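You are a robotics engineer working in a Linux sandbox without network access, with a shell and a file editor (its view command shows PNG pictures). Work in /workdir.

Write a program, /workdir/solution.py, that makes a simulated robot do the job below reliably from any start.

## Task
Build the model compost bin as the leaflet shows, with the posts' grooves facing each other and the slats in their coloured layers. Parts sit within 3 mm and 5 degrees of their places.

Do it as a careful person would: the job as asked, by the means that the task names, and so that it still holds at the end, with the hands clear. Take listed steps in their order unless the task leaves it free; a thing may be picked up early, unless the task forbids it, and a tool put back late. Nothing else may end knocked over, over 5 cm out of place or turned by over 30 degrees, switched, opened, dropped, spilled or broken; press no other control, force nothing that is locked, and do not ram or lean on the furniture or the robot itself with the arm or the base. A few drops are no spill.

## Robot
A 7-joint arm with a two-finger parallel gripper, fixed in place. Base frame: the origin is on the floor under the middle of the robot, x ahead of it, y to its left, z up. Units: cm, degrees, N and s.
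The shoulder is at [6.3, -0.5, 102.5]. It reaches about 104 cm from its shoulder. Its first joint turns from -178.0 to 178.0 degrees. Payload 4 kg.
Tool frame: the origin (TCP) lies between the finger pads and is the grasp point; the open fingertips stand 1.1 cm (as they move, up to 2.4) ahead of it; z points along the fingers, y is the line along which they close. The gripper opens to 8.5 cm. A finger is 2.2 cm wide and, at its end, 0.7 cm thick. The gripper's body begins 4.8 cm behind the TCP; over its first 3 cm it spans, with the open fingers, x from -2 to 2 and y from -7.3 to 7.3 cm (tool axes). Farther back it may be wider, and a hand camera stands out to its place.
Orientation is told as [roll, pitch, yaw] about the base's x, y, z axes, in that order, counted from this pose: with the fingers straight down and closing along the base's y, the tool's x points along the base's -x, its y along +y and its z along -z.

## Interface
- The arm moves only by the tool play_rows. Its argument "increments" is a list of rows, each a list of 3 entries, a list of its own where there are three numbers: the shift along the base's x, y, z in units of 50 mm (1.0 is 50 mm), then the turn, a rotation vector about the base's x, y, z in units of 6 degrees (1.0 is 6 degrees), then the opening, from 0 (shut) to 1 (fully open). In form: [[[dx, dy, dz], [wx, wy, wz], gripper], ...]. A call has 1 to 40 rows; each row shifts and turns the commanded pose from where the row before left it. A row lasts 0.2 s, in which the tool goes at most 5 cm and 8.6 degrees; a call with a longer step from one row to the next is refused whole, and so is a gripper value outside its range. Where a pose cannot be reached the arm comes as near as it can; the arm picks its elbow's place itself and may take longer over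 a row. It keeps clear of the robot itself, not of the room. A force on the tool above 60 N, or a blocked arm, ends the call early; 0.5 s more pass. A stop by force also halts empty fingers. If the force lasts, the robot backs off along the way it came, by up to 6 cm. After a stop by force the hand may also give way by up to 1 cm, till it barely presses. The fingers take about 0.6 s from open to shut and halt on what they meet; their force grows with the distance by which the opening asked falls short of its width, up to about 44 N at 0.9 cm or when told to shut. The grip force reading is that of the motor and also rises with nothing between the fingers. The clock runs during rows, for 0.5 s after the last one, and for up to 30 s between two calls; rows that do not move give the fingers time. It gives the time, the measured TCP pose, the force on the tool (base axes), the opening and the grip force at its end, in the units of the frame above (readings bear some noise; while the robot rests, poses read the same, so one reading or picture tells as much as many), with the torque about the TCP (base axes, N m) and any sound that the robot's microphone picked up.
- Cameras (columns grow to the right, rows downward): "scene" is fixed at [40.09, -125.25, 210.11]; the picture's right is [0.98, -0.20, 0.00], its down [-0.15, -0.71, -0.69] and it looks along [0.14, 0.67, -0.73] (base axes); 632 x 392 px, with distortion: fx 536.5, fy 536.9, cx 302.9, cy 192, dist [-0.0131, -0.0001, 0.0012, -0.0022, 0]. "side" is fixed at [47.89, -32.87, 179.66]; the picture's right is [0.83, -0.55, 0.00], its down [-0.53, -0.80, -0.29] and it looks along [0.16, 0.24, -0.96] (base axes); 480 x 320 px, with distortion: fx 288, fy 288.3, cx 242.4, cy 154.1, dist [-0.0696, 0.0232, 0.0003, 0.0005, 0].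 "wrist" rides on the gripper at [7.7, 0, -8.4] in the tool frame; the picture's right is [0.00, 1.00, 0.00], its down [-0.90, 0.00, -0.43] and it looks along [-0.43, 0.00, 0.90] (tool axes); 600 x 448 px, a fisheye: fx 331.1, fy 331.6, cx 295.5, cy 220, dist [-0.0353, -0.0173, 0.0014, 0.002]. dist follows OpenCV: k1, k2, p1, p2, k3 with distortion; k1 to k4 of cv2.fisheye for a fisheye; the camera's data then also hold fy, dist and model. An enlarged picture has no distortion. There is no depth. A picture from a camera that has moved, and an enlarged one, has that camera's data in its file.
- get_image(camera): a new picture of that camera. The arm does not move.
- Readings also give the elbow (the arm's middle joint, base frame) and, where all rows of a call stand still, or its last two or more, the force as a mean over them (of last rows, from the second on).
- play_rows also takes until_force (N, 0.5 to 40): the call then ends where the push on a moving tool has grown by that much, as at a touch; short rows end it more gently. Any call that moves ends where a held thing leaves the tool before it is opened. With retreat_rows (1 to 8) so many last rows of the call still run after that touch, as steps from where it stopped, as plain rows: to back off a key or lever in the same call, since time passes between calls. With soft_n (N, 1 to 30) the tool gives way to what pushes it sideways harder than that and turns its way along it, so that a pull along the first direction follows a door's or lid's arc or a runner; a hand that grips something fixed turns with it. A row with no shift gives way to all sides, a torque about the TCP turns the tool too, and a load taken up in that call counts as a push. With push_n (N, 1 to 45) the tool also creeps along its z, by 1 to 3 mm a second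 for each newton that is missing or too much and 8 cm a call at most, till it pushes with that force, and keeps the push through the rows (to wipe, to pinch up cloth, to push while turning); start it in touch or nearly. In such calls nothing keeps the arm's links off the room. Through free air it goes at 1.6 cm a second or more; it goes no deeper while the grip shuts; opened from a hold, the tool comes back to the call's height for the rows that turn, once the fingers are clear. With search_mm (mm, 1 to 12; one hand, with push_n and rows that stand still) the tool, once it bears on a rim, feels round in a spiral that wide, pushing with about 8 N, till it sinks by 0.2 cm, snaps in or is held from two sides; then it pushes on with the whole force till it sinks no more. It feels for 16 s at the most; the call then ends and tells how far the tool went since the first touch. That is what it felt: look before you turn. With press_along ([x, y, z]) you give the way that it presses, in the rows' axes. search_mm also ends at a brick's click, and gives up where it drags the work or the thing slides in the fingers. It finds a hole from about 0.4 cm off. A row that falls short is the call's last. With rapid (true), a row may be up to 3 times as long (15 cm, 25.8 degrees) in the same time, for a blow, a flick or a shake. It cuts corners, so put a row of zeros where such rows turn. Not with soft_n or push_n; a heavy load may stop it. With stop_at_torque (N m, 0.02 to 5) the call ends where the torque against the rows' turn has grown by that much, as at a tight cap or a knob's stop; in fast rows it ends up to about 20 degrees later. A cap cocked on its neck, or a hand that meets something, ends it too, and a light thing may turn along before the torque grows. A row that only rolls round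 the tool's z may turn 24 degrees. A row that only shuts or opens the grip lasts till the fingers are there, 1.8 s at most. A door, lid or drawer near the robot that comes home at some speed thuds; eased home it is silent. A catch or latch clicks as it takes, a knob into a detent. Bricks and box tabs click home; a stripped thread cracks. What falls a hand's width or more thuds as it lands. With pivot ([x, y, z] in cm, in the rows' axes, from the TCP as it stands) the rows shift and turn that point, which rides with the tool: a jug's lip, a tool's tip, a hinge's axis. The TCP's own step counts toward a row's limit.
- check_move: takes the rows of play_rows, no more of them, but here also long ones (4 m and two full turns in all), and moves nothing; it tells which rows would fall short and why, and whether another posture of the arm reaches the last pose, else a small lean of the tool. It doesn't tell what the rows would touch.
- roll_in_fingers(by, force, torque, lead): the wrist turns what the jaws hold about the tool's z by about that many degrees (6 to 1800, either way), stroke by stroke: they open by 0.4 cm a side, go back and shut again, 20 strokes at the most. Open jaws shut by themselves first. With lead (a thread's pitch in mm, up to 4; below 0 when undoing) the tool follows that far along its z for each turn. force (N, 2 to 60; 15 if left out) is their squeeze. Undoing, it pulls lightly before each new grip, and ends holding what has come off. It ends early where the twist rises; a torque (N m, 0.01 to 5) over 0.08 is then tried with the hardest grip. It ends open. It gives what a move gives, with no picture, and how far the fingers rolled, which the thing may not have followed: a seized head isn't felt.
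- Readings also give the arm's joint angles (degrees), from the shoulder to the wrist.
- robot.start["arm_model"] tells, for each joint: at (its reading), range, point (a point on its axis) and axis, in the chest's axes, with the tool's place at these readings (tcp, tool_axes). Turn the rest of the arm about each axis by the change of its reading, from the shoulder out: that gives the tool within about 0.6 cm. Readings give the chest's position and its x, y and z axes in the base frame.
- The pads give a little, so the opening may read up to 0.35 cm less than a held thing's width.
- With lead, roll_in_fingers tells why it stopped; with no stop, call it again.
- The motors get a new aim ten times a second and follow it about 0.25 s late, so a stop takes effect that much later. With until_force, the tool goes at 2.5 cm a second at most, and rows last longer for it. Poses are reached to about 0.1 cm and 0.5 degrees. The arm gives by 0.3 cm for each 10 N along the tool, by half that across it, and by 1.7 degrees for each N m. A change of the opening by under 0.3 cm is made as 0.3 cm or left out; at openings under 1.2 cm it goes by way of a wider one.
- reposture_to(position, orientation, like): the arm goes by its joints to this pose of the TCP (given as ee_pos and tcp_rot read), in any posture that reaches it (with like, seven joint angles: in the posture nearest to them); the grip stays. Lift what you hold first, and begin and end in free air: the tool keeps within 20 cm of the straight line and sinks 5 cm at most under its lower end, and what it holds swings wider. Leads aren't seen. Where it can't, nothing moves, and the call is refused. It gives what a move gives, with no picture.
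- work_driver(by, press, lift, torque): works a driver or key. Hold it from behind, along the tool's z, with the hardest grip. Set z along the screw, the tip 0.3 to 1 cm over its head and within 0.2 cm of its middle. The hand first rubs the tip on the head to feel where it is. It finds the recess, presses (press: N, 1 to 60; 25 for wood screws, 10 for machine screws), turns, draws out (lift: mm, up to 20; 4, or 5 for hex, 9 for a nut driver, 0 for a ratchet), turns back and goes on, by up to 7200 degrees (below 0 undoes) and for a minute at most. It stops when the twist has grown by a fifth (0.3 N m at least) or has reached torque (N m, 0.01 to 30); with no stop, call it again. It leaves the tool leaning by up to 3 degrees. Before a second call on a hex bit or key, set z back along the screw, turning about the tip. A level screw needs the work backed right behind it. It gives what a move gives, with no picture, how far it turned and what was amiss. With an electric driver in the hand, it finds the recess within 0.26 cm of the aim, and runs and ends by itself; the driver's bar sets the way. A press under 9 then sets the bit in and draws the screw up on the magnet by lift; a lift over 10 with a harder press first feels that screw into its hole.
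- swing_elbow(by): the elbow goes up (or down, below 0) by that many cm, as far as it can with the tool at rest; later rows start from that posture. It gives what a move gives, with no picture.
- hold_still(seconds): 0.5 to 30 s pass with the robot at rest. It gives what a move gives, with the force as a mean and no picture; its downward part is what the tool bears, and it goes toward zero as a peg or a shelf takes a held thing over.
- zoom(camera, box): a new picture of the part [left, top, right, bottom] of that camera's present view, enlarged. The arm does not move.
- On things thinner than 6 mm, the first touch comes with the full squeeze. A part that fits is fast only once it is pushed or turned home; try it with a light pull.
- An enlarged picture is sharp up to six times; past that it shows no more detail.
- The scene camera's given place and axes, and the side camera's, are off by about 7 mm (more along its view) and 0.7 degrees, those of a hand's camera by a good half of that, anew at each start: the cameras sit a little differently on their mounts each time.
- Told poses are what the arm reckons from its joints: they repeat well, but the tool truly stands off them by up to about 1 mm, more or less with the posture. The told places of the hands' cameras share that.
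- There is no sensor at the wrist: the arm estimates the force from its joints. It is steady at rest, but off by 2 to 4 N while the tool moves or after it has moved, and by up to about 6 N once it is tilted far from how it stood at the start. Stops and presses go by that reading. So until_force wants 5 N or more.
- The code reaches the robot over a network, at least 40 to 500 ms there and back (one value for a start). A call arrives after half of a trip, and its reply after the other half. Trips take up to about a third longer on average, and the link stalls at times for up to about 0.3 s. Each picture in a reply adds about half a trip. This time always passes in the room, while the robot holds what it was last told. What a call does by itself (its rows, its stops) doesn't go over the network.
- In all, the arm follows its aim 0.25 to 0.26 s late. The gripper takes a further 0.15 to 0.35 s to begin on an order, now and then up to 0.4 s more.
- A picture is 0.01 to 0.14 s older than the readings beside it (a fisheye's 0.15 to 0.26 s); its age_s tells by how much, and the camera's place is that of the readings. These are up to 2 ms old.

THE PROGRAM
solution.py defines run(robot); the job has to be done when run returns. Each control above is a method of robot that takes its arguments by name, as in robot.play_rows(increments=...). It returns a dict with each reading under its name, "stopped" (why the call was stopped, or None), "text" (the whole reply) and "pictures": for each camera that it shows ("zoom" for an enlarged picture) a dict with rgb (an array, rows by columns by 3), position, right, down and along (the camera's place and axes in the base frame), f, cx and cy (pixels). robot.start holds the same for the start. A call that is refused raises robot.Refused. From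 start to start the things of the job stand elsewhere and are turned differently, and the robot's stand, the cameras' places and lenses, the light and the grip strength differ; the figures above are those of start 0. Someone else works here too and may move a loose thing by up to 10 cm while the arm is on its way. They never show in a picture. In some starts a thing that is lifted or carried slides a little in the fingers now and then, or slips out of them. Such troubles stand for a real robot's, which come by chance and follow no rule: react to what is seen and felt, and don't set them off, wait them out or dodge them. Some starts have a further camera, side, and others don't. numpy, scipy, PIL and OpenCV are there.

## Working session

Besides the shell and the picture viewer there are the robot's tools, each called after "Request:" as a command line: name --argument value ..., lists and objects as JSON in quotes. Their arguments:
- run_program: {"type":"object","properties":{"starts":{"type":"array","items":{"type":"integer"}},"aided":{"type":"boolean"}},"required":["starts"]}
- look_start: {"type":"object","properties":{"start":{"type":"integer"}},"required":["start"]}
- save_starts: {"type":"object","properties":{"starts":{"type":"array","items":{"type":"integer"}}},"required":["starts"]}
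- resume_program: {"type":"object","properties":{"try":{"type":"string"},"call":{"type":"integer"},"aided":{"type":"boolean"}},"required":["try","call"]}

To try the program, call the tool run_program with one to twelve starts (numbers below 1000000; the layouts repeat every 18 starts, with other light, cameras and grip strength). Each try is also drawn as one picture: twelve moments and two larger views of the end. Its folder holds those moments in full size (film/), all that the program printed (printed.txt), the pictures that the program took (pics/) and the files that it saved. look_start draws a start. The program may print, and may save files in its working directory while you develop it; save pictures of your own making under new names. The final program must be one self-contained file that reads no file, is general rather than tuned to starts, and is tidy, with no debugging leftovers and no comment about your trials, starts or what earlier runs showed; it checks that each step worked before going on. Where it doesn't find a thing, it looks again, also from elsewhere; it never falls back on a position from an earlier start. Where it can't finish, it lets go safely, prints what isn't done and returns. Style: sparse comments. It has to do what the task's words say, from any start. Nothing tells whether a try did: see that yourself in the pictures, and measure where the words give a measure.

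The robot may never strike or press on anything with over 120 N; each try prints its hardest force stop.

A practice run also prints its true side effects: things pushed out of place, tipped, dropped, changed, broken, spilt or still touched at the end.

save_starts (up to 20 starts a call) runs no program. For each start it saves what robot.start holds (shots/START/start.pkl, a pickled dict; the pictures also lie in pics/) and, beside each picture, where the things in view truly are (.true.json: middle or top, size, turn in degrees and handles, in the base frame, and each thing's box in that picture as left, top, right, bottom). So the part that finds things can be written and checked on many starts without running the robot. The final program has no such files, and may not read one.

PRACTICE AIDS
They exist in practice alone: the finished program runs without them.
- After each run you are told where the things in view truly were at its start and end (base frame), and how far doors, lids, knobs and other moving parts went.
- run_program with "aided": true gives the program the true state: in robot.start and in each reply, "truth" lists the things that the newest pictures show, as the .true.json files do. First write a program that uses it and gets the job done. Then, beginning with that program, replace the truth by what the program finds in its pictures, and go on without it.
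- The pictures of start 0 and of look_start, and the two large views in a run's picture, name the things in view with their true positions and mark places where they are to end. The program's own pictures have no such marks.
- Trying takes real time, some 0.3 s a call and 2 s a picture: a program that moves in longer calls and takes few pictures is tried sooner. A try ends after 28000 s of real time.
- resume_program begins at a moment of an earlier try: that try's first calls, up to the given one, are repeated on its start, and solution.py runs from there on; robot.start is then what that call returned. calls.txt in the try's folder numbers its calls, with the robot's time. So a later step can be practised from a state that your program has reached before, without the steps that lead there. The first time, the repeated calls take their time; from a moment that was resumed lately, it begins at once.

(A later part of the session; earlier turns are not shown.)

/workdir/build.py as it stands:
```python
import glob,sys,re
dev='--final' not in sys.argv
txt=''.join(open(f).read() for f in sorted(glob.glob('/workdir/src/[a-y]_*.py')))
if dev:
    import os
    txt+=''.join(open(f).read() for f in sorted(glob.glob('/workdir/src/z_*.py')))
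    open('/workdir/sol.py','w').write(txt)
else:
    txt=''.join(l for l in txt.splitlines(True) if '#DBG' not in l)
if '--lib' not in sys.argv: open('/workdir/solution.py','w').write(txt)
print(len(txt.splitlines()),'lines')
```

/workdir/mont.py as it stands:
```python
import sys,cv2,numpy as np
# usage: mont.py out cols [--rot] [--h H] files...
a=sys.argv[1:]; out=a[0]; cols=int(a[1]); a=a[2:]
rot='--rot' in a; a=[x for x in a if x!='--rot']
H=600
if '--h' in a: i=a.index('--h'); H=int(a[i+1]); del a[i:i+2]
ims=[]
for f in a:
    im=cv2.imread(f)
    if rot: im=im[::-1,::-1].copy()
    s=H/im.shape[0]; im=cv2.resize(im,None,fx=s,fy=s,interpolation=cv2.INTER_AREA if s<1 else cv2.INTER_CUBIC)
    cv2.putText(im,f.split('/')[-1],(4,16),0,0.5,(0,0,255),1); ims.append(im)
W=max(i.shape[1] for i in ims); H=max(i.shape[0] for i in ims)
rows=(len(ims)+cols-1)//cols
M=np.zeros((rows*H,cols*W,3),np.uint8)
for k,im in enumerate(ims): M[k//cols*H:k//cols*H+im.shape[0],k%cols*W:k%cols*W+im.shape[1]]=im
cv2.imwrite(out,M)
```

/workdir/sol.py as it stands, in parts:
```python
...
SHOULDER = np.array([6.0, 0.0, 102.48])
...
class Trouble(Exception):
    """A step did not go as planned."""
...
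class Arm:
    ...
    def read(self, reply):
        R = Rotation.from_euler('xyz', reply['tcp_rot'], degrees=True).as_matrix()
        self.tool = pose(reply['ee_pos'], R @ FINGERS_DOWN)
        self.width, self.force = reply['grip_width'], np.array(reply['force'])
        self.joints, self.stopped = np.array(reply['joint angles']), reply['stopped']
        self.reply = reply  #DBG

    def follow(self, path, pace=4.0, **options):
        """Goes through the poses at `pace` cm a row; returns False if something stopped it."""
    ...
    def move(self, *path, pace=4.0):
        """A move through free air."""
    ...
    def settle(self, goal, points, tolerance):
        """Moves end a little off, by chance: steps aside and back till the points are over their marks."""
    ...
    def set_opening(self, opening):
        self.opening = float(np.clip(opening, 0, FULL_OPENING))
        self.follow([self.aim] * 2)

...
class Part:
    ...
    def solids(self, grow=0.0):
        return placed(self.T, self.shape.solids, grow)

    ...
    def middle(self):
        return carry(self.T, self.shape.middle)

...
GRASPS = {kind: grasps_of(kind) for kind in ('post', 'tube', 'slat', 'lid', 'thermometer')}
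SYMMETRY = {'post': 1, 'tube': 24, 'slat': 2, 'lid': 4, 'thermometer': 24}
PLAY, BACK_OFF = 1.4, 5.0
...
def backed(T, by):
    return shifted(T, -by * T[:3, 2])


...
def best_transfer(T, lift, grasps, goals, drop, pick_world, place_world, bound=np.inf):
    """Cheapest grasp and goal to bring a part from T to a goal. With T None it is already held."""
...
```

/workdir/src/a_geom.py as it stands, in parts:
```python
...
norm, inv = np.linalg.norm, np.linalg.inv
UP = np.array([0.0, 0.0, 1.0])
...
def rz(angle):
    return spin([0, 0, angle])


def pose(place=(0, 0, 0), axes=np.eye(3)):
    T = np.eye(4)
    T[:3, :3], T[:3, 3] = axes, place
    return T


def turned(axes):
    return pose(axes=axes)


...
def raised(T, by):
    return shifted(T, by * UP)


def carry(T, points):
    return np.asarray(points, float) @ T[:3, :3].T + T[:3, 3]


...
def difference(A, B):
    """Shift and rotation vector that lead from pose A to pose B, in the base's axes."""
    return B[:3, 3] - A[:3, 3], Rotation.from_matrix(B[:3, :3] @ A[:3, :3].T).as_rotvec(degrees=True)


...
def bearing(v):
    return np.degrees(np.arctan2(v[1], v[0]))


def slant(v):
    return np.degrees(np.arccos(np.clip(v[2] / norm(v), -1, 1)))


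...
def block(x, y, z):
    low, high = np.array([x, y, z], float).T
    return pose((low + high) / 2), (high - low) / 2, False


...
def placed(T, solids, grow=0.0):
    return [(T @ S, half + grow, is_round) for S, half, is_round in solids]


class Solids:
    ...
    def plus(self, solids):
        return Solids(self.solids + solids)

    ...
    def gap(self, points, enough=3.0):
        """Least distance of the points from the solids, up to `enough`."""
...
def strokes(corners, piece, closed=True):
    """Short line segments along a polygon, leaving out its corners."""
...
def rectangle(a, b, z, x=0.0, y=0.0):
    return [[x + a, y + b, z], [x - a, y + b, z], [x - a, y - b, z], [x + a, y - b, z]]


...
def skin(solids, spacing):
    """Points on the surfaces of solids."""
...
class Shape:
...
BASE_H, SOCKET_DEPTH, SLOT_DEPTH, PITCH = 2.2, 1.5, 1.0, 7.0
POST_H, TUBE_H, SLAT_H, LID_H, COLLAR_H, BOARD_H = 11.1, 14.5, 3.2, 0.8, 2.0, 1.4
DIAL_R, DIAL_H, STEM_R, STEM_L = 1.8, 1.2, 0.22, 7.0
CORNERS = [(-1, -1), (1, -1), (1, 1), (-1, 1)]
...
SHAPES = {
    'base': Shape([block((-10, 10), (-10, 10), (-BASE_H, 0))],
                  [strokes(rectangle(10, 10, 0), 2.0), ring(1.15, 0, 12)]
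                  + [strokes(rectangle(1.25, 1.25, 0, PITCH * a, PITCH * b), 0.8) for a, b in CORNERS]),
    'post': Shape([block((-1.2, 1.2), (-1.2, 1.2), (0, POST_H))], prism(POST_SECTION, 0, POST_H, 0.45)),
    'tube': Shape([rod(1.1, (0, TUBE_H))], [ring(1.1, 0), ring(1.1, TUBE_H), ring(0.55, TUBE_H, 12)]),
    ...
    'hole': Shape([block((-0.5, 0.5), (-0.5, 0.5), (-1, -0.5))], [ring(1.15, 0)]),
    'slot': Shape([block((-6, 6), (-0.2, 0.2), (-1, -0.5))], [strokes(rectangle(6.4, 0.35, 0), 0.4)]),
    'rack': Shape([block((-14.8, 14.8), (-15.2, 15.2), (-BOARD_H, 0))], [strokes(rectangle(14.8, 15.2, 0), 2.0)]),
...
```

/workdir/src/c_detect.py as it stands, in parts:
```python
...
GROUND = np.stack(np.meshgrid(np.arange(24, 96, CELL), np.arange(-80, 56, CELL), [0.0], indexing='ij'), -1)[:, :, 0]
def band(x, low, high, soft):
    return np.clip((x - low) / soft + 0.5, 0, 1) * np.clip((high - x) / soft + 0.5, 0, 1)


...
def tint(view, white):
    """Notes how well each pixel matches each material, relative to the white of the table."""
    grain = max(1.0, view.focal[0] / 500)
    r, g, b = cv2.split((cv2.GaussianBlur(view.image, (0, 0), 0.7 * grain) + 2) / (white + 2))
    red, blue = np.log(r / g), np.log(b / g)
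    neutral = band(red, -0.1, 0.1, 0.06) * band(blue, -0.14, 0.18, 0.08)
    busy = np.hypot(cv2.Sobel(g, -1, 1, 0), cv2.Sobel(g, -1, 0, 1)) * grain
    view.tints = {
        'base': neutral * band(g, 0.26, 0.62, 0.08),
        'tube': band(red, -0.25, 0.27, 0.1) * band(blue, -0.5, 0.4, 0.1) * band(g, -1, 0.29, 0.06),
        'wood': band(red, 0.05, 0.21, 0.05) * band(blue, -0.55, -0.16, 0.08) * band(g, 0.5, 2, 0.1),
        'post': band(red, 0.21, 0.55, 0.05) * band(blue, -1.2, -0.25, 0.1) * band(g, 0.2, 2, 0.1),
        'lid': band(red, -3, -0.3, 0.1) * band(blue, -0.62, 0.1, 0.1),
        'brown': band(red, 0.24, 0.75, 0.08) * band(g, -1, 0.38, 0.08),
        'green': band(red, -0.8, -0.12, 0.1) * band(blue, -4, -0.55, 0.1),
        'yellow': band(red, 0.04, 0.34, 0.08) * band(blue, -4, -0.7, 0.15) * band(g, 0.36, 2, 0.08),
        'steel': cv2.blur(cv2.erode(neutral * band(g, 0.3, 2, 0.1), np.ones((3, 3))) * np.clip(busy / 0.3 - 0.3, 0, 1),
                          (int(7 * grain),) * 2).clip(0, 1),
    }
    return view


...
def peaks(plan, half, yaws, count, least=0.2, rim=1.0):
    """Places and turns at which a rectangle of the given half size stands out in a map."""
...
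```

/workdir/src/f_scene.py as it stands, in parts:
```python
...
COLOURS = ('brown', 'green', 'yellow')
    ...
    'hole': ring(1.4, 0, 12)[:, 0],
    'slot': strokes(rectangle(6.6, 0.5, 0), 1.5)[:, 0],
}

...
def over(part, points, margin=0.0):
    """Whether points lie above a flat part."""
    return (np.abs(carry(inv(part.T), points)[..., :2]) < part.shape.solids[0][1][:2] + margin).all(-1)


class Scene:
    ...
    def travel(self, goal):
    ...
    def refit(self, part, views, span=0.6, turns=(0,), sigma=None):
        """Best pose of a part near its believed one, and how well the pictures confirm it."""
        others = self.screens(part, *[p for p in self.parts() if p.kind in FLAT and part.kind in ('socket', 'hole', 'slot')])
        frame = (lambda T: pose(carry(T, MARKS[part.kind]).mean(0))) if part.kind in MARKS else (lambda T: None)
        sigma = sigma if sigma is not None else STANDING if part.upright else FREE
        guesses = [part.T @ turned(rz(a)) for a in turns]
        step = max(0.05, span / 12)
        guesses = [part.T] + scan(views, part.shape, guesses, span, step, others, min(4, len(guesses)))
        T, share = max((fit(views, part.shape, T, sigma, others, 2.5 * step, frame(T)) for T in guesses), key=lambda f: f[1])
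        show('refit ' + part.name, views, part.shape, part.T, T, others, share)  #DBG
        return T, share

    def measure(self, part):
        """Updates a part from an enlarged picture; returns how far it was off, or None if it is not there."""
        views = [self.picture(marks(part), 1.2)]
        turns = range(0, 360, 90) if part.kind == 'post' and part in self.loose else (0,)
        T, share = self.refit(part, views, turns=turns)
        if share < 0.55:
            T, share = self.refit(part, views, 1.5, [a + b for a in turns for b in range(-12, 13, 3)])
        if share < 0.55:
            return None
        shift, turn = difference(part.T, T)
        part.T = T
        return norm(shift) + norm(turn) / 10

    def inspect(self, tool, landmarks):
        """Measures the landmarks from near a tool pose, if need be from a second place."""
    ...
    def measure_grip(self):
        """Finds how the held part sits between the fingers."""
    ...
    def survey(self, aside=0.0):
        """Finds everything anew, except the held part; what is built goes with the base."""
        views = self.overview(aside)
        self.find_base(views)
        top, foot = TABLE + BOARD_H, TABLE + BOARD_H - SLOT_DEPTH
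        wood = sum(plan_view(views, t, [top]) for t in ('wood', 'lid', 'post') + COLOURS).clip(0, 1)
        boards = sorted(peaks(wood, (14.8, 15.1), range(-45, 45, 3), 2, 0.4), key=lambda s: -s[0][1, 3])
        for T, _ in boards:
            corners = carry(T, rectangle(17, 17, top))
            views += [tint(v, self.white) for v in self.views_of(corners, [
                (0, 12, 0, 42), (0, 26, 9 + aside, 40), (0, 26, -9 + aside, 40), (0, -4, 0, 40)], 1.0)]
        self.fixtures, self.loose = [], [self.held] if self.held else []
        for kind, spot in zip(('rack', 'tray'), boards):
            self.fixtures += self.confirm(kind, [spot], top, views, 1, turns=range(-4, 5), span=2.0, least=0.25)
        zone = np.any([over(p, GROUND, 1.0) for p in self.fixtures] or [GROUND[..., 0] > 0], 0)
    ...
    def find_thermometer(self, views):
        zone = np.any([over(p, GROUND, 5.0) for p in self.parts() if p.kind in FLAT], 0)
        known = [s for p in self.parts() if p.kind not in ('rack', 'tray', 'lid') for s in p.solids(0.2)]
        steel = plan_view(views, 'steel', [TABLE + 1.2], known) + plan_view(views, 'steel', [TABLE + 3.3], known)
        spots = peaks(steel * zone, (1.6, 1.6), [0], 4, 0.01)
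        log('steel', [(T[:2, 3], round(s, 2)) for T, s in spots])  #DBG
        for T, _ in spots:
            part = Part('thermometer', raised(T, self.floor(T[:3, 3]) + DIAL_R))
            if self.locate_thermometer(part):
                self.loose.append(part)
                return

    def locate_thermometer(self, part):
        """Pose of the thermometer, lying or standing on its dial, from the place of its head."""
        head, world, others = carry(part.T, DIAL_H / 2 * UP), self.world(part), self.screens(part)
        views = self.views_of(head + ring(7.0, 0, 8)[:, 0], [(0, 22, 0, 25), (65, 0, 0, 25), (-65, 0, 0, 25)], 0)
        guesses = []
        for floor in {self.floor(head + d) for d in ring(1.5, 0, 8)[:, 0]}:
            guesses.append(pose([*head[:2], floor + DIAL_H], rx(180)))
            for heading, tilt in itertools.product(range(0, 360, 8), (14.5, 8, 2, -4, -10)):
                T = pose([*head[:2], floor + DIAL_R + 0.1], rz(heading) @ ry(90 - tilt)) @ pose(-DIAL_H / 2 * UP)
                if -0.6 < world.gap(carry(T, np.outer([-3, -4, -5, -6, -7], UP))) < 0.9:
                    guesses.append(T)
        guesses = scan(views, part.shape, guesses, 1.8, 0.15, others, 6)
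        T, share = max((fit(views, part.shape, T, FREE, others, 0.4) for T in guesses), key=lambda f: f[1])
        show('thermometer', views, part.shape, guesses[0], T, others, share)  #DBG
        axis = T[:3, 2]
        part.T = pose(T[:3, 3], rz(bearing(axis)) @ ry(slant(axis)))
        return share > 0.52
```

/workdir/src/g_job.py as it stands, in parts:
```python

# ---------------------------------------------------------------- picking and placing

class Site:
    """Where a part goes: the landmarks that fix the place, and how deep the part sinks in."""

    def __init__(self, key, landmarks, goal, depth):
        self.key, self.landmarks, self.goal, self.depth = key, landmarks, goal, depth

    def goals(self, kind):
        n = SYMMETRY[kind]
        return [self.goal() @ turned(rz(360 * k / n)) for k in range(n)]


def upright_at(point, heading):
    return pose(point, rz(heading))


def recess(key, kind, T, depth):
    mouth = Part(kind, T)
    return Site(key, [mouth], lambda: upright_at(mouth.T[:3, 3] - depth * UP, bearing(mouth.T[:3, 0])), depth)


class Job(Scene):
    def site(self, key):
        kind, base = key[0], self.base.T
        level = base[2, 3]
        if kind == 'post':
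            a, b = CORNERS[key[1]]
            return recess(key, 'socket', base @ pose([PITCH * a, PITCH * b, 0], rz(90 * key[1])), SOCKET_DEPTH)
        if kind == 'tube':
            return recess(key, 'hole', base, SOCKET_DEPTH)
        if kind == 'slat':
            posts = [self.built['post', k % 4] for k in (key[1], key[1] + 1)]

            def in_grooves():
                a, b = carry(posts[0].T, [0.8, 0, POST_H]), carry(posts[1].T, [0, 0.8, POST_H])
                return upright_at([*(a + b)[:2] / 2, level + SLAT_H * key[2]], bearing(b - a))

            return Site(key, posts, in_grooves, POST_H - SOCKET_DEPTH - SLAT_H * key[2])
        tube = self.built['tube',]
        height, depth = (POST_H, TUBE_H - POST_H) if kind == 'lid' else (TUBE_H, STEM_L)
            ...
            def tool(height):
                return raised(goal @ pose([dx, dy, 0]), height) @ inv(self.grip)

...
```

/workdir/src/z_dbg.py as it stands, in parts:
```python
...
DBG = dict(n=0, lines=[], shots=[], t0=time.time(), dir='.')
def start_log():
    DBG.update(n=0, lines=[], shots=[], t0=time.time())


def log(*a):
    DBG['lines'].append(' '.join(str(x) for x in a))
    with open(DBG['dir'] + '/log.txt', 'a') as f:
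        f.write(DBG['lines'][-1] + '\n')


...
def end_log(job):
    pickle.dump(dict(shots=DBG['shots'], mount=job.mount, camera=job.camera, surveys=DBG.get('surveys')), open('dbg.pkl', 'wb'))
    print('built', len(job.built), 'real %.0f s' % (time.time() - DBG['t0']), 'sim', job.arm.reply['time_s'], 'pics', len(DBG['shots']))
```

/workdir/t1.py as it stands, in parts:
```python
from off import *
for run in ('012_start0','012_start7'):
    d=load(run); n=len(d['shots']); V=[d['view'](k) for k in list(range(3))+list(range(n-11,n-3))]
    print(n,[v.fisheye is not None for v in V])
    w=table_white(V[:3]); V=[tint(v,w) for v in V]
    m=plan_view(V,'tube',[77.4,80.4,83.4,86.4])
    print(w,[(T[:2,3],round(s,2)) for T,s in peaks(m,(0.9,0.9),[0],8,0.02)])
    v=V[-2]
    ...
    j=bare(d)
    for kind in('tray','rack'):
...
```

View /workdir/view/a.png

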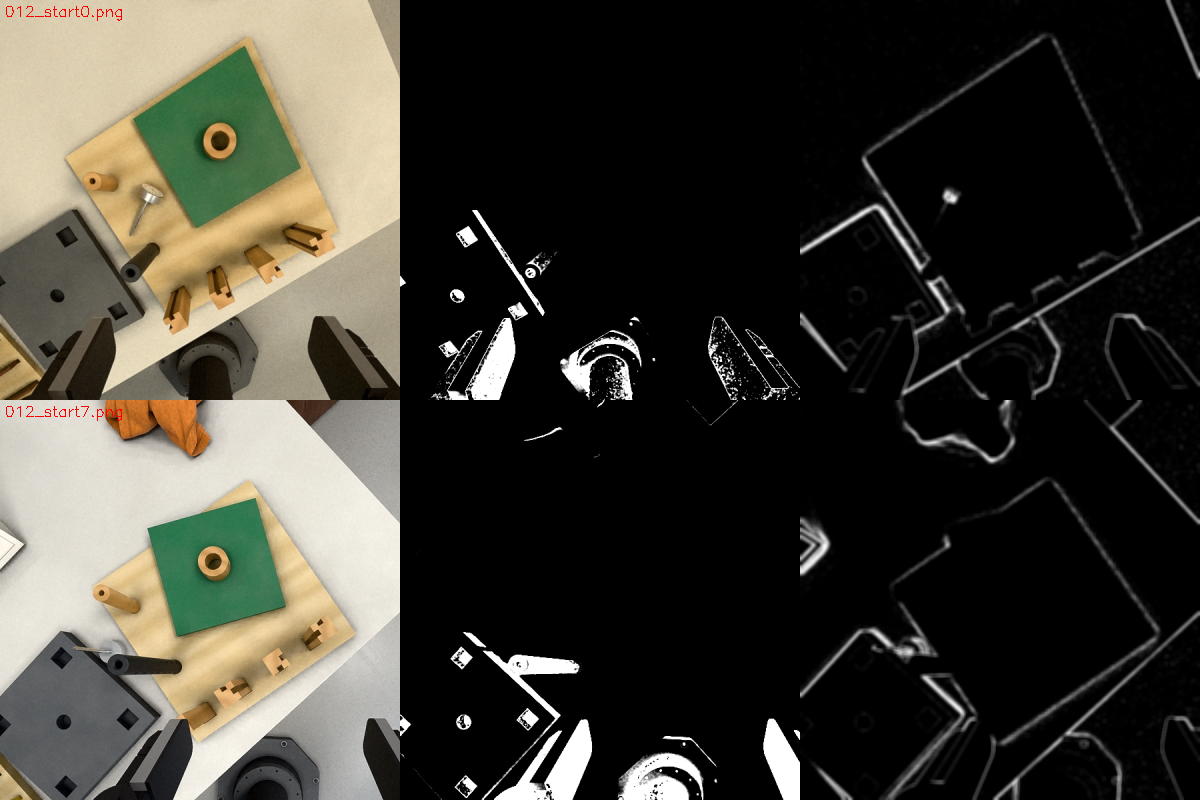

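```bash
cd /workdir && python - <<'EOF'
p='src/c_detect.py'; s=open(p).read()
s=s.replace("""'tube': band(red, -0.25, 0.27, 0.1) * band(blue, -0.5, 0.4, 0.1) * band(g, -1, 0.29, 0.06),""","""'tube': band(r - g, -0.04, 0.05, 0.02) * band(g - b, -1, 0.11, 0.03) * band(g, -1, 0.29, 0.06),""")
open(p,'w').write(s)
p='src/a_geom.py'; s=open(p).read()
old=s[s.index("    'slot': Shape("):]
new='''}
SHAPES['rack'] = SHAPES['tray'] = Shape([block((-14.9, 14.9), (-15.2, 15.2), (-BOARD_H, 0))],
                                        [strokes(rectangle(14.9, 15.2, 0), 2.0)])
'''
s=s.replace(old,new); open(p,'w').write(s)

p='src/f_scene.py'; s=open(p).read()
s=s.replace("    'slot': strokes(rectangle(6.6, 0.5, 0), 1.5)[:, 0],\n","")
s=s.replace("('socket', 'hole', 'slot')","('socket', 'hole')")
s=s.replace("(14.8, 15.1)","(14.9, 15.2)")
s=s.replace("""        spots = peaks(steel * zone, (1.6, 1.6), [0], 4, 0.01)
""","""        likely = np.any([over(p, GROUND, 4.0) for p in self.fixtures if p.kind == 'tray'] or [zone], 0)
        spots = peaks(steel * zone * np.where(likely, 1.0, 0.3), (1.6, 1.6), [0], 5, 0.01)
""")
s=s.replace("""        return share > 0.52
""","""        return share > 0.5 and abs(world.gap(carry(T, skin(part.shape.solids[:1], 0.4)))) < 0.4
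""")
s=s.replace("""        if share < 0.55:
            T, share = self.refit(part, views, 1.5, [a + b for a in turns for b in range(-12, 13, 3)])
        if share < 0.55:
            return None
""","""        if share < 0.7:
            wider = self.refit(part, views, 1.5, [a + b for a in turns for b in range(-12, 13, 3)])
            T, share = wider if wider[1] > share + 0.05 else (T, share)
        if share < 0.5:
            return None
""")
open(p,'w').write(s)

open('src/g_job.py','w').write('''

# ---------------------------------------------------------------- picking and placing

STAGES = [[('post', k) for k in range(4)], [('tube',)], *[[('slat', k, layer) for k in range(4)] for layer in range(3)],
          [('lid',)], [('thermometer',)]]
LEADING = {'post': (rectangle(1.2, 1.2, 0), 0.025), 'tube': ([[0, 0, 0]], 0.025), 'lid': ([[0, 0, 0]], 0.03),
           'slat': ([[-6.35, 0, 0], [6.35, 0, 0]], 0.022), 'thermometer': ([[0, 0, -STEM_L]], 0.05)}
PROBES = [(0, 0), (0, 0), (0, 0.05), (0, -0.05), (0.05, 0), (-0.05, 0), (0, 0.1), (0, -0.1)]


class Site:
    """Where a part goes: the landmarks that fix the place, and how deep the part sinks in."""

    def __init__(self, key, landmarks, goal, depth):
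        self.key, self.landmarks, self.goal, self.depth = key, landmarks, goal, depth

    def goals(self, kind):
        n = SYMMETRY[kind]
        return [self.goal() @ turned(rz(360 * k / n)) for k in range(n)]


def upright_at(point, heading):
    return pose(point, rz(heading))


def recess(key, kind, T, depth):
    mouth = Part(kind, T)
    return Site(key, [mouth], lambda: upright_at(mouth.T[:3, 3] - depth * UP, bearing(mouth.T[:3, 0])), depth)


def nearest(poses, T):
    return min(poses, key=lambda S: norm(difference(S, T)[1]))


def label(key):
    return '%s slat' % COLOURS[key[2]] if key[0] == 'slat' else key[0]


class Job(Scene):
    def site(self, key):
        kind, base = key[0], self.base.T
        level = base[2, 3]
        if kind == 'post':
            a, b = CORNERS[key[1]]
            return recess(key, 'socket', base @ pose([PITCH * a, PITCH * b, 0], rz(90 * key[1])), SOCKET_DEPTH)
        if kind == 'tube':
            return recess(key, 'hole', base, SOCKET_DEPTH)
        if kind == 'slat':
            posts = [self.built['post', k % 4] for k in (key[1], key[1] + 1)]

            def in_grooves():
                a, b = carry(posts[0].T, [0.8, 0, POST_H]), carry(posts[1].T, [0, 0.8, POST_H])
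                return upright_at([*(a + b)[:2] / 2, level + SLAT_H * key[2]], bearing(b - a))

            return Site(key, posts, in_grooves, POST_H - SOCKET_DEPTH - SLAT_H * key[2])
        tube = self.built['tube',]
        height, depth = (POST_H, TUBE_H - POST_H) if kind == 'lid' else (TUBE_H, STEM_L)
        return Site(key, [tube], lambda: upright_at(
            [*carry(tube.T, TUBE_H * UP)[:2], level - SOCKET_DEPTH + height], bearing(base[:3, 0])), depth)

    def open_sites(self):
        """The sites of the present stage, the farthest first."""
        keys = next((keys for keys in STAGES if any(k not in self.built for k in keys)), [])
        return sorted((self.site(k) for k in keys if k not in self.built), key=lambda s: -norm((s.goal()[:3, 3] - SHOULDER)[:2]))

    def lift_for(self, part):
        return 3.8 if part.kind == 'slat' else 2.5

    def transfer(self, part, site, bound=30.0, T=None):
        T = part.T if T is None else T
        world = self.world(part)
        return best_transfer(T, self.lift_for(part), GRASPS[part.kind], site.goals(part.kind), site.depth,
                             world.plus(placed(T, part.shape.solids)), world, bound)

    def pick(self, part, grasp):
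        """Returns False, with the hand empty, if the part has to be planned for again."""
        arm = self.arm
        arm.set_opening(grasp.width + PLAY)
        if self.inspect(part.T @ grasp.G, [part]) > 1.0:
            return False
        at = part.T @ grasp.G
        self.travel(backed(at, BACK_OFF))
        if not arm.follow([at], 0.5, until_force=12):
            arm.move(backed(at, BACK_OFF))
            raise Trouble('the hand met something on the way to the %s' % part.name)
        log('  at grasp', np.r_[difference(at, arm.tool)])  #DBG
        arm.set_opening(0)
        log('  closed', arm.width, arm.reply['finger_force'], arm.force, np.r_[difference(at, arm.tool)])  #DBG
        if not max(0.1, grasp.width - 0.45) < arm.width < grasp.width + 0.25:
            arm.set_opening(grasp.width + PLAY)
            arm.move(backed(at, BACK_OFF))
            raise Trouble('the fingers missed the %s' % part.name)
        self.held, self.grip = part, inv(grasp.G)
        if not arm.follow([raised(arm.aim, self.lift_for(part))], 0.5, until_force=25):
            raise Trouble('the %s did not come up' % part.name)
        return True

    def lower(self, goal, depth):
        """Feels the held part in through the mouth and down; returns how high over its seat it stopped."""
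        arm = self.arm

        def height(tool):
            return (tool @ self.grip)[2, 3] - goal[2, 3]

        for level in [depth - 0.3, depth - 0.8, *np.arange(depth - 2.3, 0.5, -1.8), -0.25]:
            free = arm.follow([raised(arm.aim, level - height(arm.aim))], 0.3, until_force=14)
            log('    h %.2f' % level, np.r_[difference(arm.aim, arm.tool)], arm.force, arm.reply['wrist_torque'])  #DBG
            if not free or arm.tool[2, 3] - arm.aim[2, 3] > 0.17:
                break
        return height(arm.tool)

    def insert(self, site, goal):
        arm, part = self.arm, self.held
        points, tolerance = LEADING[part.kind]
        for dx, dy in PROBES:
            self.inspect(raised(goal, site.depth) @ inv(self.grip), site.landmarks)
            self.measure_grip()
            goal = nearest(site.goals(part.kind), goal)
            above = raised(goal @ pose([dx, dy, 0]), site.depth + 0.7) @ inv(self.grip)
            self.travel(above)
            arm.settle(above, carry(self.grip, points), tolerance)
            short = self.lower(goal, site.depth)
            log('  lowered to %.2f' % short, (dx, dy))  #DBG
            if short < 0.18:
                return goal
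            arm.follow([raised(arm.aim, above[2, 3] + 1.0 - arm.aim[2, 3])], 0.6)
        raise Trouble('the %s does not go in' % part.name)

    def release(self, T, rise):
        arm = self.arm
        arm.set_opening(arm.width + 1.0)
        self.held.T, self.held = T, None
        arm.move(raised(arm.aim, rise), pace=1.5)

    def step(self):
        """Fits one loose part at the hardest of the open sites."""
        site, best = self.open_sites()[0], None
        for part in sorted((p for p in self.loose if p.name == label(site.key)), key=lambda p: norm(p.middle[:2])):
            plan = self.transfer(part, site, best[0] if best else 30.0)
            best = plan + (part,) if plan else best
        if best is None:
            raise Trouble('no %s that the hand can take' % label(site.key))
        cost, grasp, goal, part = best
        log('==', site.key, part.name, part.T[:3, 3], 'cost %.1f' % cost, 'lean %.0f' % (180 - slant((goal @ grasp.G)[:3, 2])), grasp.G[:3, 3], 't', self.arm.reply['time_s'], 'real %.0f' % (time.time() - DBG['t0']))  #DBG
        if self.pick(part, grasp):
            goal = self.insert(site, goal)
            self.release(goal, site.depth + 1.5 if part.kind == 'slat' else 4)
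            self.loose.remove(part)
            self.built[site.key] = part
            self.inspect(goal @ grasp.G, [part])
            log('  placed', np.r_[difference(goal, part.T)])  #DBG

    def build(self):
        self.survey()
        while self.open_sites():
            self.step()


def run(robot):
    start_log()  #DBG
    job = Job(robot)
    try:
        job.build()
    except Trouble as trouble:
        print('Not done:', trouble)
    finally:  #DBG
        end_log(job)  #DBG
''')
EOF
python build.py && python t1.py 2>&1 | grep -v "^tray\|^rack" | cut -c1-250
```

```text
1327 lines
[ WARN:0@5.340] global loadsave.cpp:1063 imwrite_ Unsupported depth image for selected encoder is fallbacked to CV_8U.
19 [True, True, True, False, False, False, False, False, False, False, False]
[202.59 190.45 162.94] [(array([ 62. , -26.4]), 0.58), (array([ 24., -11.]), 0.4), (array([ 90.6, -48.6]), 0.35), (array([24. , 20.6]), 0.35), (array([28.6, -7.8]), 0.34), (array([30.8, 13.6]), 0.34), (array([33.4, 14. ]), 0.33), (array([34. ,  8.4])
20 [True, True, True, False, False, False, False, False, False, False, False]
[224.53 220.74 210.81] [(array([ 47.4, -27.2]), 0.74), (array([30. , 13.6]), 0.39), (array([24. , -5.4]), 0.38), (array([ 29.4, -26. ]), 0.38), (array([ 24. , -11.2]), 0.37), (array([24. ,  3.2]), 0.33), (array([24., 20.]), 0.32), (array([27.4, 13.2]
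```

Request:
run_program --starts '[0]'

```text
start 0: the program ran to its end; ended at 566 s after 275 calls; force stops 0; side effects: none; picture: runs/013_start0/film.png
truly, at the start (base frame, cm): compost bin base middle [64.1, -9.5, 75.1], turned -94.0 degrees; brown slat middle [73.5, 11.0, 76.0], turned -90.0 degrees; brown slat middle [78.5, 11.0, 76.0], turned -90.0 degrees; brown slat middle [53.5, 11.0, 76.0], turned -90.0 degrees; brown slat middle [58.5, 11.0, 76.0], turned -90.0 degrees; green slat middle [58.5, 26.7, 76.0], turned -90.0 degrees; green slat middle [63.5, 26.7, 76.0], turned -90.0 degrees; green slat middle [68.5, 26.7, 76.0], turned -90.0 degrees; green slat middle [68.5, 11.0, 76.0], turned -90.0 degrees; yellow slat middle [53.5, 26.7, 76.0], turned -90.0 degrees; yellow slat middle [78.5, 26.7, 76.0], turned -90.0 degrees; yellow slat middle [63.5, 11.0, 76.0], turned -90.0 degrees; yellow slat middle [73.5, 26.7, 76.0], turned -90.0 degrees; grooved post middle [53.0, -26.0, 79.9], turned -3.0 degrees; grooved post middle [52.7, -32.8, 79.9], turned -93.0 degrees; grooved post middle [52.3, -39.6, 79.9], turned 177.0 degrees
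truly, at the end (base frame, cm): compost bin base middle [64.1, -9.5, 75.1], turned -94.0 degrees; brown slat middle [64.5, -2.5, 77.8], turned 177.0 degrees; brown slat middle [78.5, 11.0, 76.0], turned -90.0 degrees; brown slat middle [63.6, -16.4, 77.8], turned -4.0 degrees; brown slat middle [71.1, -9.9, 77.8], turned -94.0 degrees; green slat middle [58.5, 26.7, 76.0], turned -90.0 degrees; green slat middle [63.5, 26.7, 76.0], turned -90.0 degrees; green slat middle [68.5, 26.7, 76.0], turned -90.0 degrees; green slat middle [68.5, 11.0, 76.0], turned -90.0 degrees; yellow slat middle [53.5, 26.7, 76.0], turned -90.0 degrees; yellow slat middle [78.5, 26.7, 76.0], turned -90.0 degrees; yellow slat middle [63.5, 11.0, 76.0], turned -90.0 degrees; yellow slat middle [73.5, 26.7, 76.0], turned -90.0 degrees; grooved post middle [56.7, -16.0, 80.3], turned -4.0 degrees; grooved post middle [71.5, -2.9, 80.3], turned 177.0 degrees; grooved post middle [57.5, -2.0, 80.3], turned -94.0 degrees
Not done: no brown slat that the hand can take
built 8 real 488 s sim 565.4 pics 58
```

```bash
cd /workdir; sed -n '/survey/,$p' runs/013_start0/log.txt | cut -c1-190
```

```text
  [002] survey ['base', 'brown slat', 'brown slat', 'brown slat', 'brown slat', 'green slat', 'green slat', 'green slat', 'green slat', 'holder', 'lid', 'post', 'post', 'post', 'post', 'rack
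== ('post', 0) post [ 52.05 -46.29  74.44] cost 0.0 lean 0 [ 0.    0.   10.99] t 154.1 real 143
  [003] refit post share 0.98 shot 22 [ 52.04 -46.24  74.44] -2.9 moved [-0.01  0.05 -0.    0.08 -0.11 -0.25]
  at grasp [-0.05 -0.08  0.07 -0.14 -0.2  -0.43]
  closed 2.4 44.1 [-0.4 -1.6  1.3] [-0.05 -0.09  0.09 -0.14 -0.2  -0.43]
  [004] refit socket share 1.00 shot 23 [ 70.66 -16.83  76.32] 86.5 moved [-0.01 -0.02  0.06  0.05  0.11 -0.01]
  [005] grip post share 0.95 shot 24 [ 70.52 -20.28  78.89] 86.2 moved [ 0.05 -0.05 -0.01  0.14 -0.21 -0.17]
   settled 2 0.017
    h 1.20 [ 0.01 -0.04  0.07  0.04  0.11 -0.47] [0.  0.7 0.3] [0.04, -0.05, 0.17]
    h 0.70 [-0.04 -0.03  0.13 -0.08 -0.18 -0.37] [-2.   0.4 -0.7] [0.25, -0.16, 0.09]
    h -0.25 [-0.04 -0.01  0.36 -0.08 -0.28 -0.37] [-2.4 -0.1  4.2] [0.4, -0.06, 0.18]
  lowered to 0.11 (0, 0)
  [006] refit post share 1.00 shot 25 [ 70.66 -16.87  74.83] 86.3 moved [ 0.   -0.04  0.01  0.14 -0.   -0.23]
  placed [ 0.   -0.04  0.01  0.14 -0.   -0.23]
== ('post', 1) post [ 52.75 -32.71  74.44] cost 0.0 lean 0 [ 0.    0.   10.99] t 199.0 real 184
  [007] refit post share 1.00 shot 26 [ 52.7  -32.75  74.42] -93.0 moved [-0.06 -0.04 -0.02  0.01  0.17  0.18]
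  at grasp [ 0.03 -0.03  0.16 -0.01 -0.01 -0.36]
  closed 2.4 43.5 [ 0.2 -1.   0.4] [ 0.04 -0.03  0.18 -0.01 -0.11 -0.36]
   off [ 0.05 -0.06  0.17] [-0.2   0.01 -0.45] [  1.8  47.1  13.7  38.9  -9.9  94.8 -87.2]
  [008] refit socket share 1.00 shot 27 [71.5  -2.84 76.29] 176.6 moved [-0.02 -0.01 -0.    0.04  0.02  0.03]
  [009] grip post share 0.95 shot 28 [68.03 -2.47 78.76] 176.8 moved [-0.08  0.02  0.1   0.08 -0.58 -0.19]
   settled 3 0.027
    h 1.20 [-0.01  0.03  0.06 -0.12 -0.07  0.22] [0.9 0.2 1.1] [0.12, -0.02, 0.17]
    h 0.70 [-0.01  0.03  0.06 -0.12 -0.07  0.22] [-0.5 -2.3  2.1] [0.52, -0.07, 0.29]
    h -0.25 [ 0.01  0.02  0.33 -0.12 -0.07  0.22] [-2.4  0.   3.4] [0.24, 0.02, 0.15]
  lowered to 0.08 (0, 0)
  [010] refit post share 1.00 shot 29 [71.53 -2.87 74.85] 176.5 moved [ 0.03 -0.02  0.06  0.13 -0.05 -0.1 ]
  placed [ 0.03 -0.02  0.06  0.13 -0.05 -0.1 ]
== ('post', 3) post [ 53.1  -25.91  74.45] cost 0.0 lean 0 [ 0.    0.   10.99] t 241.4 real 223
  [011] refit post share 1.00 shot 30 [ 53.03 -25.96  74.42] -3.2 moved [-0.06 -0.05 -0.03  0.06  0.15 -0.38]
  at grasp [ 0.02  0.04  0.02 -0.14 -0.19  0.16]
  closed 2.4 43.8 [-0.3 -1.   1.6] [ 0.02  0.03  0.05 -0.14 -0.19  0.16]
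  [012] refit socket share 1.00 shot 31 [ 56.66 -16.01  76.3 ] -3.5 moved [-0.04 -0.04  0.04  0.03  0.05 -0.06]
  [013] grip post share 0.96 shot 32 [ 56.38 -19.4   78.77] -3.6 moved [-0.06  0.    0.01 -0.22 -0.38  0.01]
   settled 0 0.023
    h 1.20 [-0.05  0.02  0.05  0.07 -0.12 -0.1 ] [ 0.4 -1.4 -0.3] [0.22, 0.1, 0.18]
    h 0.70 [-0.03  0.01  0.04  0.09  0.18 -0.1 ] [-1.8 -0.8 -0.2] [0.17, 0.18, -0.02]
    h -0.25 [-0.04  0.01  0.3   0.09  0.08 -0.1 ] [-1.2 -1.3  5. ] [0.32, 0.11, 0.11]
  lowered to 0.05 (0, 0)
  [014] refit post share 1.00 shot 33 [ 56.71 -15.95  74.84] -3.5 moved [ 0.05  0.05  0.04  0.13  0.02 -0.04]
  placed [ 0.05  0.05  0.04  0.13  0.02 -0.04]
== ('post', 2) post [ 52.44 -39.48  74.46] cost 0.0 lean 0 [ 0.    0.   10.99] t 273.4 real 247
  [015] refit post share 1.00 shot 34 [ 52.36 -39.49  74.43] 177.2 moved [-0.07 -0.01 -0.03 -0.02  0.14  0.14]
  at grasp [-0.02  0.02  0.09  0.1  -0.34  0.02]
  closed 2.4 43.5 [-1.1 -1.5  2.2] [-0.02  0.01  0.1   0.1  -0.34  0.02]
  [016] refit socket share 1.00 shot 35 [57.56 -2.01 76.32] -93.5 moved [ 0.01 -0.03  0.03  0.05  0.03 -0.08]
  [017] grip post share 0.97 shot 36 [57.48 -5.52 78.93] -93.7 moved [ 0.09 -0.02  0.01 -0.13  0.11 -0.14]
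   settled 8 0.022
    h 1.20 [ 0.05 -0.05  0.1   0.07 -0.02 -0.03] [ 0.3 -0.7  1. ] [0.2, -0.03, 0.24]
    h 0.70 [ 0.03 -0.04  0.18  0.06 -0.12 -0.03] [-0.4 -0.4  0.7] [0.08, -0.16, 0.28]
  lowered to 0.88 (0, 0)
   off [ 0.05 -0.01  0.18] [ 0.06 -0.12 -0.03] [-8.4 35.6 -3.2 84.6  1.9 59.9  1.1]
  [018] refit socket share 1.00 shot 37 [57.55 -2.04 76.34] -93.5 moved [-0.   -0.02  0.02  0.04  0.    0.04]
  [019] grip post share 0.97 shot 38 [57.35 -5.49 78.73] -93.7 moved [-0.03  0.01  0.   -0.   -0.05  0.1 ]
   settled 2 0.023
    h 1.20 [-0.03  0.05 -0.05  0.08  0.13 -0.17] [-0.6 -0.4 -1. ] [0.03, 0.18, 0.24]
    h 0.70 [-0.06  0.03 -0.    0.07  0.03 -0.17] [-0.9 -1.   1.7] [0.18, -0.04, 0.14]
    h -0.25 [-0.01  0.05  0.28  0.08  0.13 -0.17] [-1.4 -0.5  6.7] [0.14, 0.02, 0.29]
  lowered to 0.03 (0, 0)
  [020] refit post share 1.00 shot 39 [57.58 -1.97 74.83] -94.0 moved [ 0.02  0.07 -0.01  0.14  0.01 -0.5 ]
  placed [ 0.02  0.07 -0.01  0.14  0.01 -0.5 ]
== ('tube',) tube [ 61.88 -26.33  74.46] cost 0.0 lean 0 [ 0.   0.  14.4] t 338.4 real 300
  [021] refit tube share 0.97 shot 40 [ 61.85 -26.4   74.44] 6.6 moved [-0.03 -0.07 -0.02  0.01  0.12  3.17]
  at grasp [ 0.02  0.05 -0.04  0.1   0.04 -0.04]
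  closed 2.16 44.3 [-0.7 -0.1  1.2] [ 0.03  0.05 -0.02  0.1   0.04 -0.04]
  [022] refit hole share 1.00 shot 41 [64.13 -9.39 76.28] 89.3 moved [ 0.02  0.01  0.01 -0.02 -0.    2.71]
  [023] grip tube share 0.88 shot 42 [ 61.32 -11.07  78.7 ] 86.4 moved [-0.15  0.09  0.07 -0.23  0.17  0.  ]
   settled 2 0.017
    h 1.20 [ 0.1   0.02 -0.04 -0.24  0.17 -0.16] [-0.2 -0.8  0.1] [0.07, 0.07, 0.17]
    h 0.70 [ 0.09  0.03 -0.06 -0.24  0.17 -0.16] [ 0.6 -0.3  0.8] [0.03, 0.08, 0.17]
    h -0.25 [ 0.12  0.04  0.21 -0.28  0.04 -0.16] [-0.9  0.5  4.6] [-0.17, -0.32, 0.08]
  lowered to -0.04 (0, 0)
  [024] refit tube share 0.88 shot 43 [64.13 -9.35 74.81] 89.3 moved [ 0.    0.03  0.02  0.09 -0.    0.03]
  placed [ 0.    0.03  0.02  0.09 -0.    0.03]
== ('slat', 0, 0) brown slat [58.54 11.14 74.37] cost 1.1 lean 15 [-1.37  0.    4.07] t 381.1 real 343
   elbow [-14.5  38.1 -29.2  78.4   3.1  64.9  80.1]
  [025] refit brown slat share 0.73 shot 44 [58.41 11.03 74.33] 90.3 moved [-0.12 -0.11 -0.03  0.02 -0.01  0.21]
  at grasp [ 0.09  0.02 -0.   -0.16  0.13 -0.12]
  closed 0.59 42.6 [-1.3 -1.7  1.3] [ 0.09  0.02  0.01 -0.16  0.13 -0.12]
  [026] refit post share 1.00 shot 45 [ 70.76 -16.88  74.8 ] 86.5 moved [ 0.09 -0.01 -0.03 -0.02  0.02  0.19]
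  [027] refit post share 0.91 shot 46 [71.62 -2.85 74.82] 176.8 moved [ 0.09  0.02 -0.03 -0.04  0.02  0.34]
  [028] grip brown slat share 0.86 shot 47 [ 63.91 -13.59  94.02] 86.3 moved [-0.01  0.04 -0.25 -0.33 -1.01 -0.04]
   settled 1 0.016
    h 9.30 [ 0.02 -0.01 -0.05  0.01  0.24  0.  ] [0.4 0.  1.7] [-0.03, 0.12, 0.08]
    h 8.80 [ 0.   -0.01 -0.08  0.01  0.24  0.  ] [ 0.  -0.7  0.6] [0.0, -0.02, 0.07]
    h 7.30 [-0.01 -0.01 -0.09  0.01  0.24  0.  ] [0.1 0.  0.1] [0.05, -0.11, 0.15]
    h 5.50 [ 0.04 -0.03 -0.06  0.01  0.24  0.  ] [-0.3 -0.5  1. ] [0.16, -0.11, 0.19]
    h 3.70 [ 0.04 -0.03 -0.06  0.01  0.24  0.  ] [ 0.7 -0.3  1.7] [0.02, -0.09, 0.25]
    h 1.90 [ 0.01 -0.01 -0.04  0.01  0.24  0.  ] [-0.8 -0.9  1.3] [0.24, -0.28, 0.04]
    h -0.25 [ 0.06  0.01  0.42 -0.4   0.17 -0.02] [-3.7  0.9  8.2] [-0.28, -0.16, 0.01]
  lowered to 0.16 (0, 0)
  [029] refit brown slat share 0.98 shot 48 [71.16 -9.87 76.29] 86.5 moved [-0.03  0.02  0.01  0.   -0.   -0.06]
  placed [-0.03  0.02  0.01  0.   -0.   -0.06]
== ('slat', 3, 0) brown slat [53.53 11.11 74.32] cost 1.6 lean 15 [ 1.37 -0.    4.37] t 440.0 real 394
   elbow [  41.5   35.5   31.3   82.4   -3.5   69.9 -102.8]
  [030] refit brown slat share 0.95 shot 49 [53.53 11.01 74.32] 90.1 moved [-0.   -0.1   0.01 -0.02  0.01 -0.1 ]
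  at grasp [ 0.07  0.04 -0.05  0.32 -0.08 -0.08]
  closed 0.59 42.5 [-1.8 -0.8  0.8] [ 0.06  0.04 -0.05  0.32  0.02 -0.11]
   off [ 0.13  0.06 -0.07] [ 0.12  0.29 -0.18] [-28.3  30.5  -1.8  85.3  -6.1  50.9  26.1]
  [031] refit post share 1.00 shot 50 [ 56.69 -15.91  74.81] -3.4 moved [-0.01  0.05 -0.03 -0.02 -0.02  0.13]
  [032] refit post share 1.00 shot 51 [ 70.74 -16.8   74.8 ] 86.0 moved [-0.01  0.08 -0.    0.06 -0.06 -0.52]
  [033] grip brown slat share 1.00 shot 52 [ 59.4  -23.16  90.85] 176.5 moved [ 0.1  -0.    0.08 -0.29 -0.05 -0.04]
   settled 1 0.005
    h 9.30 [-0.03 -0.01  0.04 -0.02 -0.25  0.07] [-0.3 -1.   1.2] [0.38, -0.08, 0.12]
    h 8.80 [-0.   -0.04  0.   -0.02 -0.25  0.07] [ 1.1 -0.8  2. ] [0.26, 0.11, 0.16]
    h 7.30 [-0.04 -0.03  0.04 -0.02 -0.25  0.07] [ 1.3 -0.9  1. ] [0.19, 0.1, 0.2]
    h 5.50 [-0.03 -0.04  0.   -0.02 -0.25  0.07] [-0.1 -0.4  0.9] [0.03, -0.06, 0.09]
    h 3.70 [-0.04 -0.04  0.01 -0.02 -0.25  0.07] [-1.3 -1.3  1.6] [0.27, -0.19, 0.3]
    h 1.90 [ 0.02 -0.08  0.03 -0.02 -0.25  0.07] [-1.2 -0.6  2. ] [0.18, 0.02, 0.3]
    h -0.25 [-0.02 -0.07  0.02 -0.01 -0.15  0.07] [-0.8 -1.3  3.6] [0.43, -0.02, 0.07]
  lowered to -0.23 (0, 0)
  [034] refit brown slat share 0.98 shot 53 [ 63.73 -16.36  76.29] 176.5 moved [ 0.01  0.01  0.01 -0.   -0.    0.2 ]
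  placed [ 0.01  0.01  0.01 -0.   -0.    0.2 ]
== ('slat', 1, 0) brown slat [73.53 11.14 74.35] cost 1.8 lean 5 [-2.62  0.    4.11] t 506.7 real 444
  [035] refit brown slat share 0.87 shot 54 [73.43 11.06 74.31] 90.1 moved [-0.1  -0.08 -0.03  0.02  0.    0.06]
  at grasp [-0.05 -0.07 -0.    0.17  0.07  0.07]
  closed 0.59 41.7 [ 0.4 -0.9 -0.8] [-0.01 -0.08  0.03  0.17 -0.03  0.16]
  [036] refit post share 0.97 shot 55 [71.54 -2.86 74.81] 176.8 moved [-0.08 -0.01 -0.01  0.09  0.07 -0.04]
  [037] refit post share 1.00 shot 56 [57.51 -2.03 74.76] -93.7 moved [-0.07 -0.06 -0.07  0.01 -0.04  0.27]
  [038] grip brown slat share 0.81 shot 57 [65.    4.52 90.8 ] -3.1 moved [ 0.03 -0.01  0.04 -0.21 -0.73 -0.12]
   settled 4 0.025
    h 9.30 [-0.05 -0.03  0.   -0.13 -0.16  0.29] [ 0.  -0.9  1.3] [0.3, -0.11, 0.17]
    h 8.80 [-0.   -0.04 -0.05 -0.13 -0.16  0.29] [-0.4 -1.8  0.3] [0.43, -0.18, 0.17]
    h 7.30 [ 0.01 -0.03 -0.05 -0.13 -0.16  0.29] [ 0.  -0.4  0.5] [0.08, -0.18, 0.02]
    h 5.50 [-0.02 -0.02 -0.09 -0.13 -0.16  0.29] [-0.4 -0.8  1.5] [0.32, -0.2, 0.06]
    h 3.70 [-0.   -0.04 -0.02 -0.13 -0.16  0.29] [0.  0.3 1.7] [-0.02, 0.01, 0.35]
    h 1.90 [-0.03 -0.02 -0.05 -0.13 -0.16  0.29] [-1.  -0.4  0.2] [0.04, -0.32, 0.22]
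    h -0.25 [ 0.01 -0.03  0.05 -0.12  0.04  0.29] [-0.9 -1.   4.4] [0.3, -0.23, 0.07]
  lowered to -0.20 (0, 0)
  [039] refit brown slat share 1.00 shot 58 [64.94 -2.43 76.29] -3.3 moved [ 0.42  0.05  0.02 -0.    0.    0.03]
  placed [ 0.42  0.05  0.02 -0.    0.    0.03]
```

```bash
cd /workdir && r=runs/013_start0; python mont.py view/a.png 3 --h 500 $r/f025.jpg $r/f028.jpg $r/f033.jpg $r/f038.jpg $r/f039.jpg $r/f027.jpg
```

```text
(no output)
```

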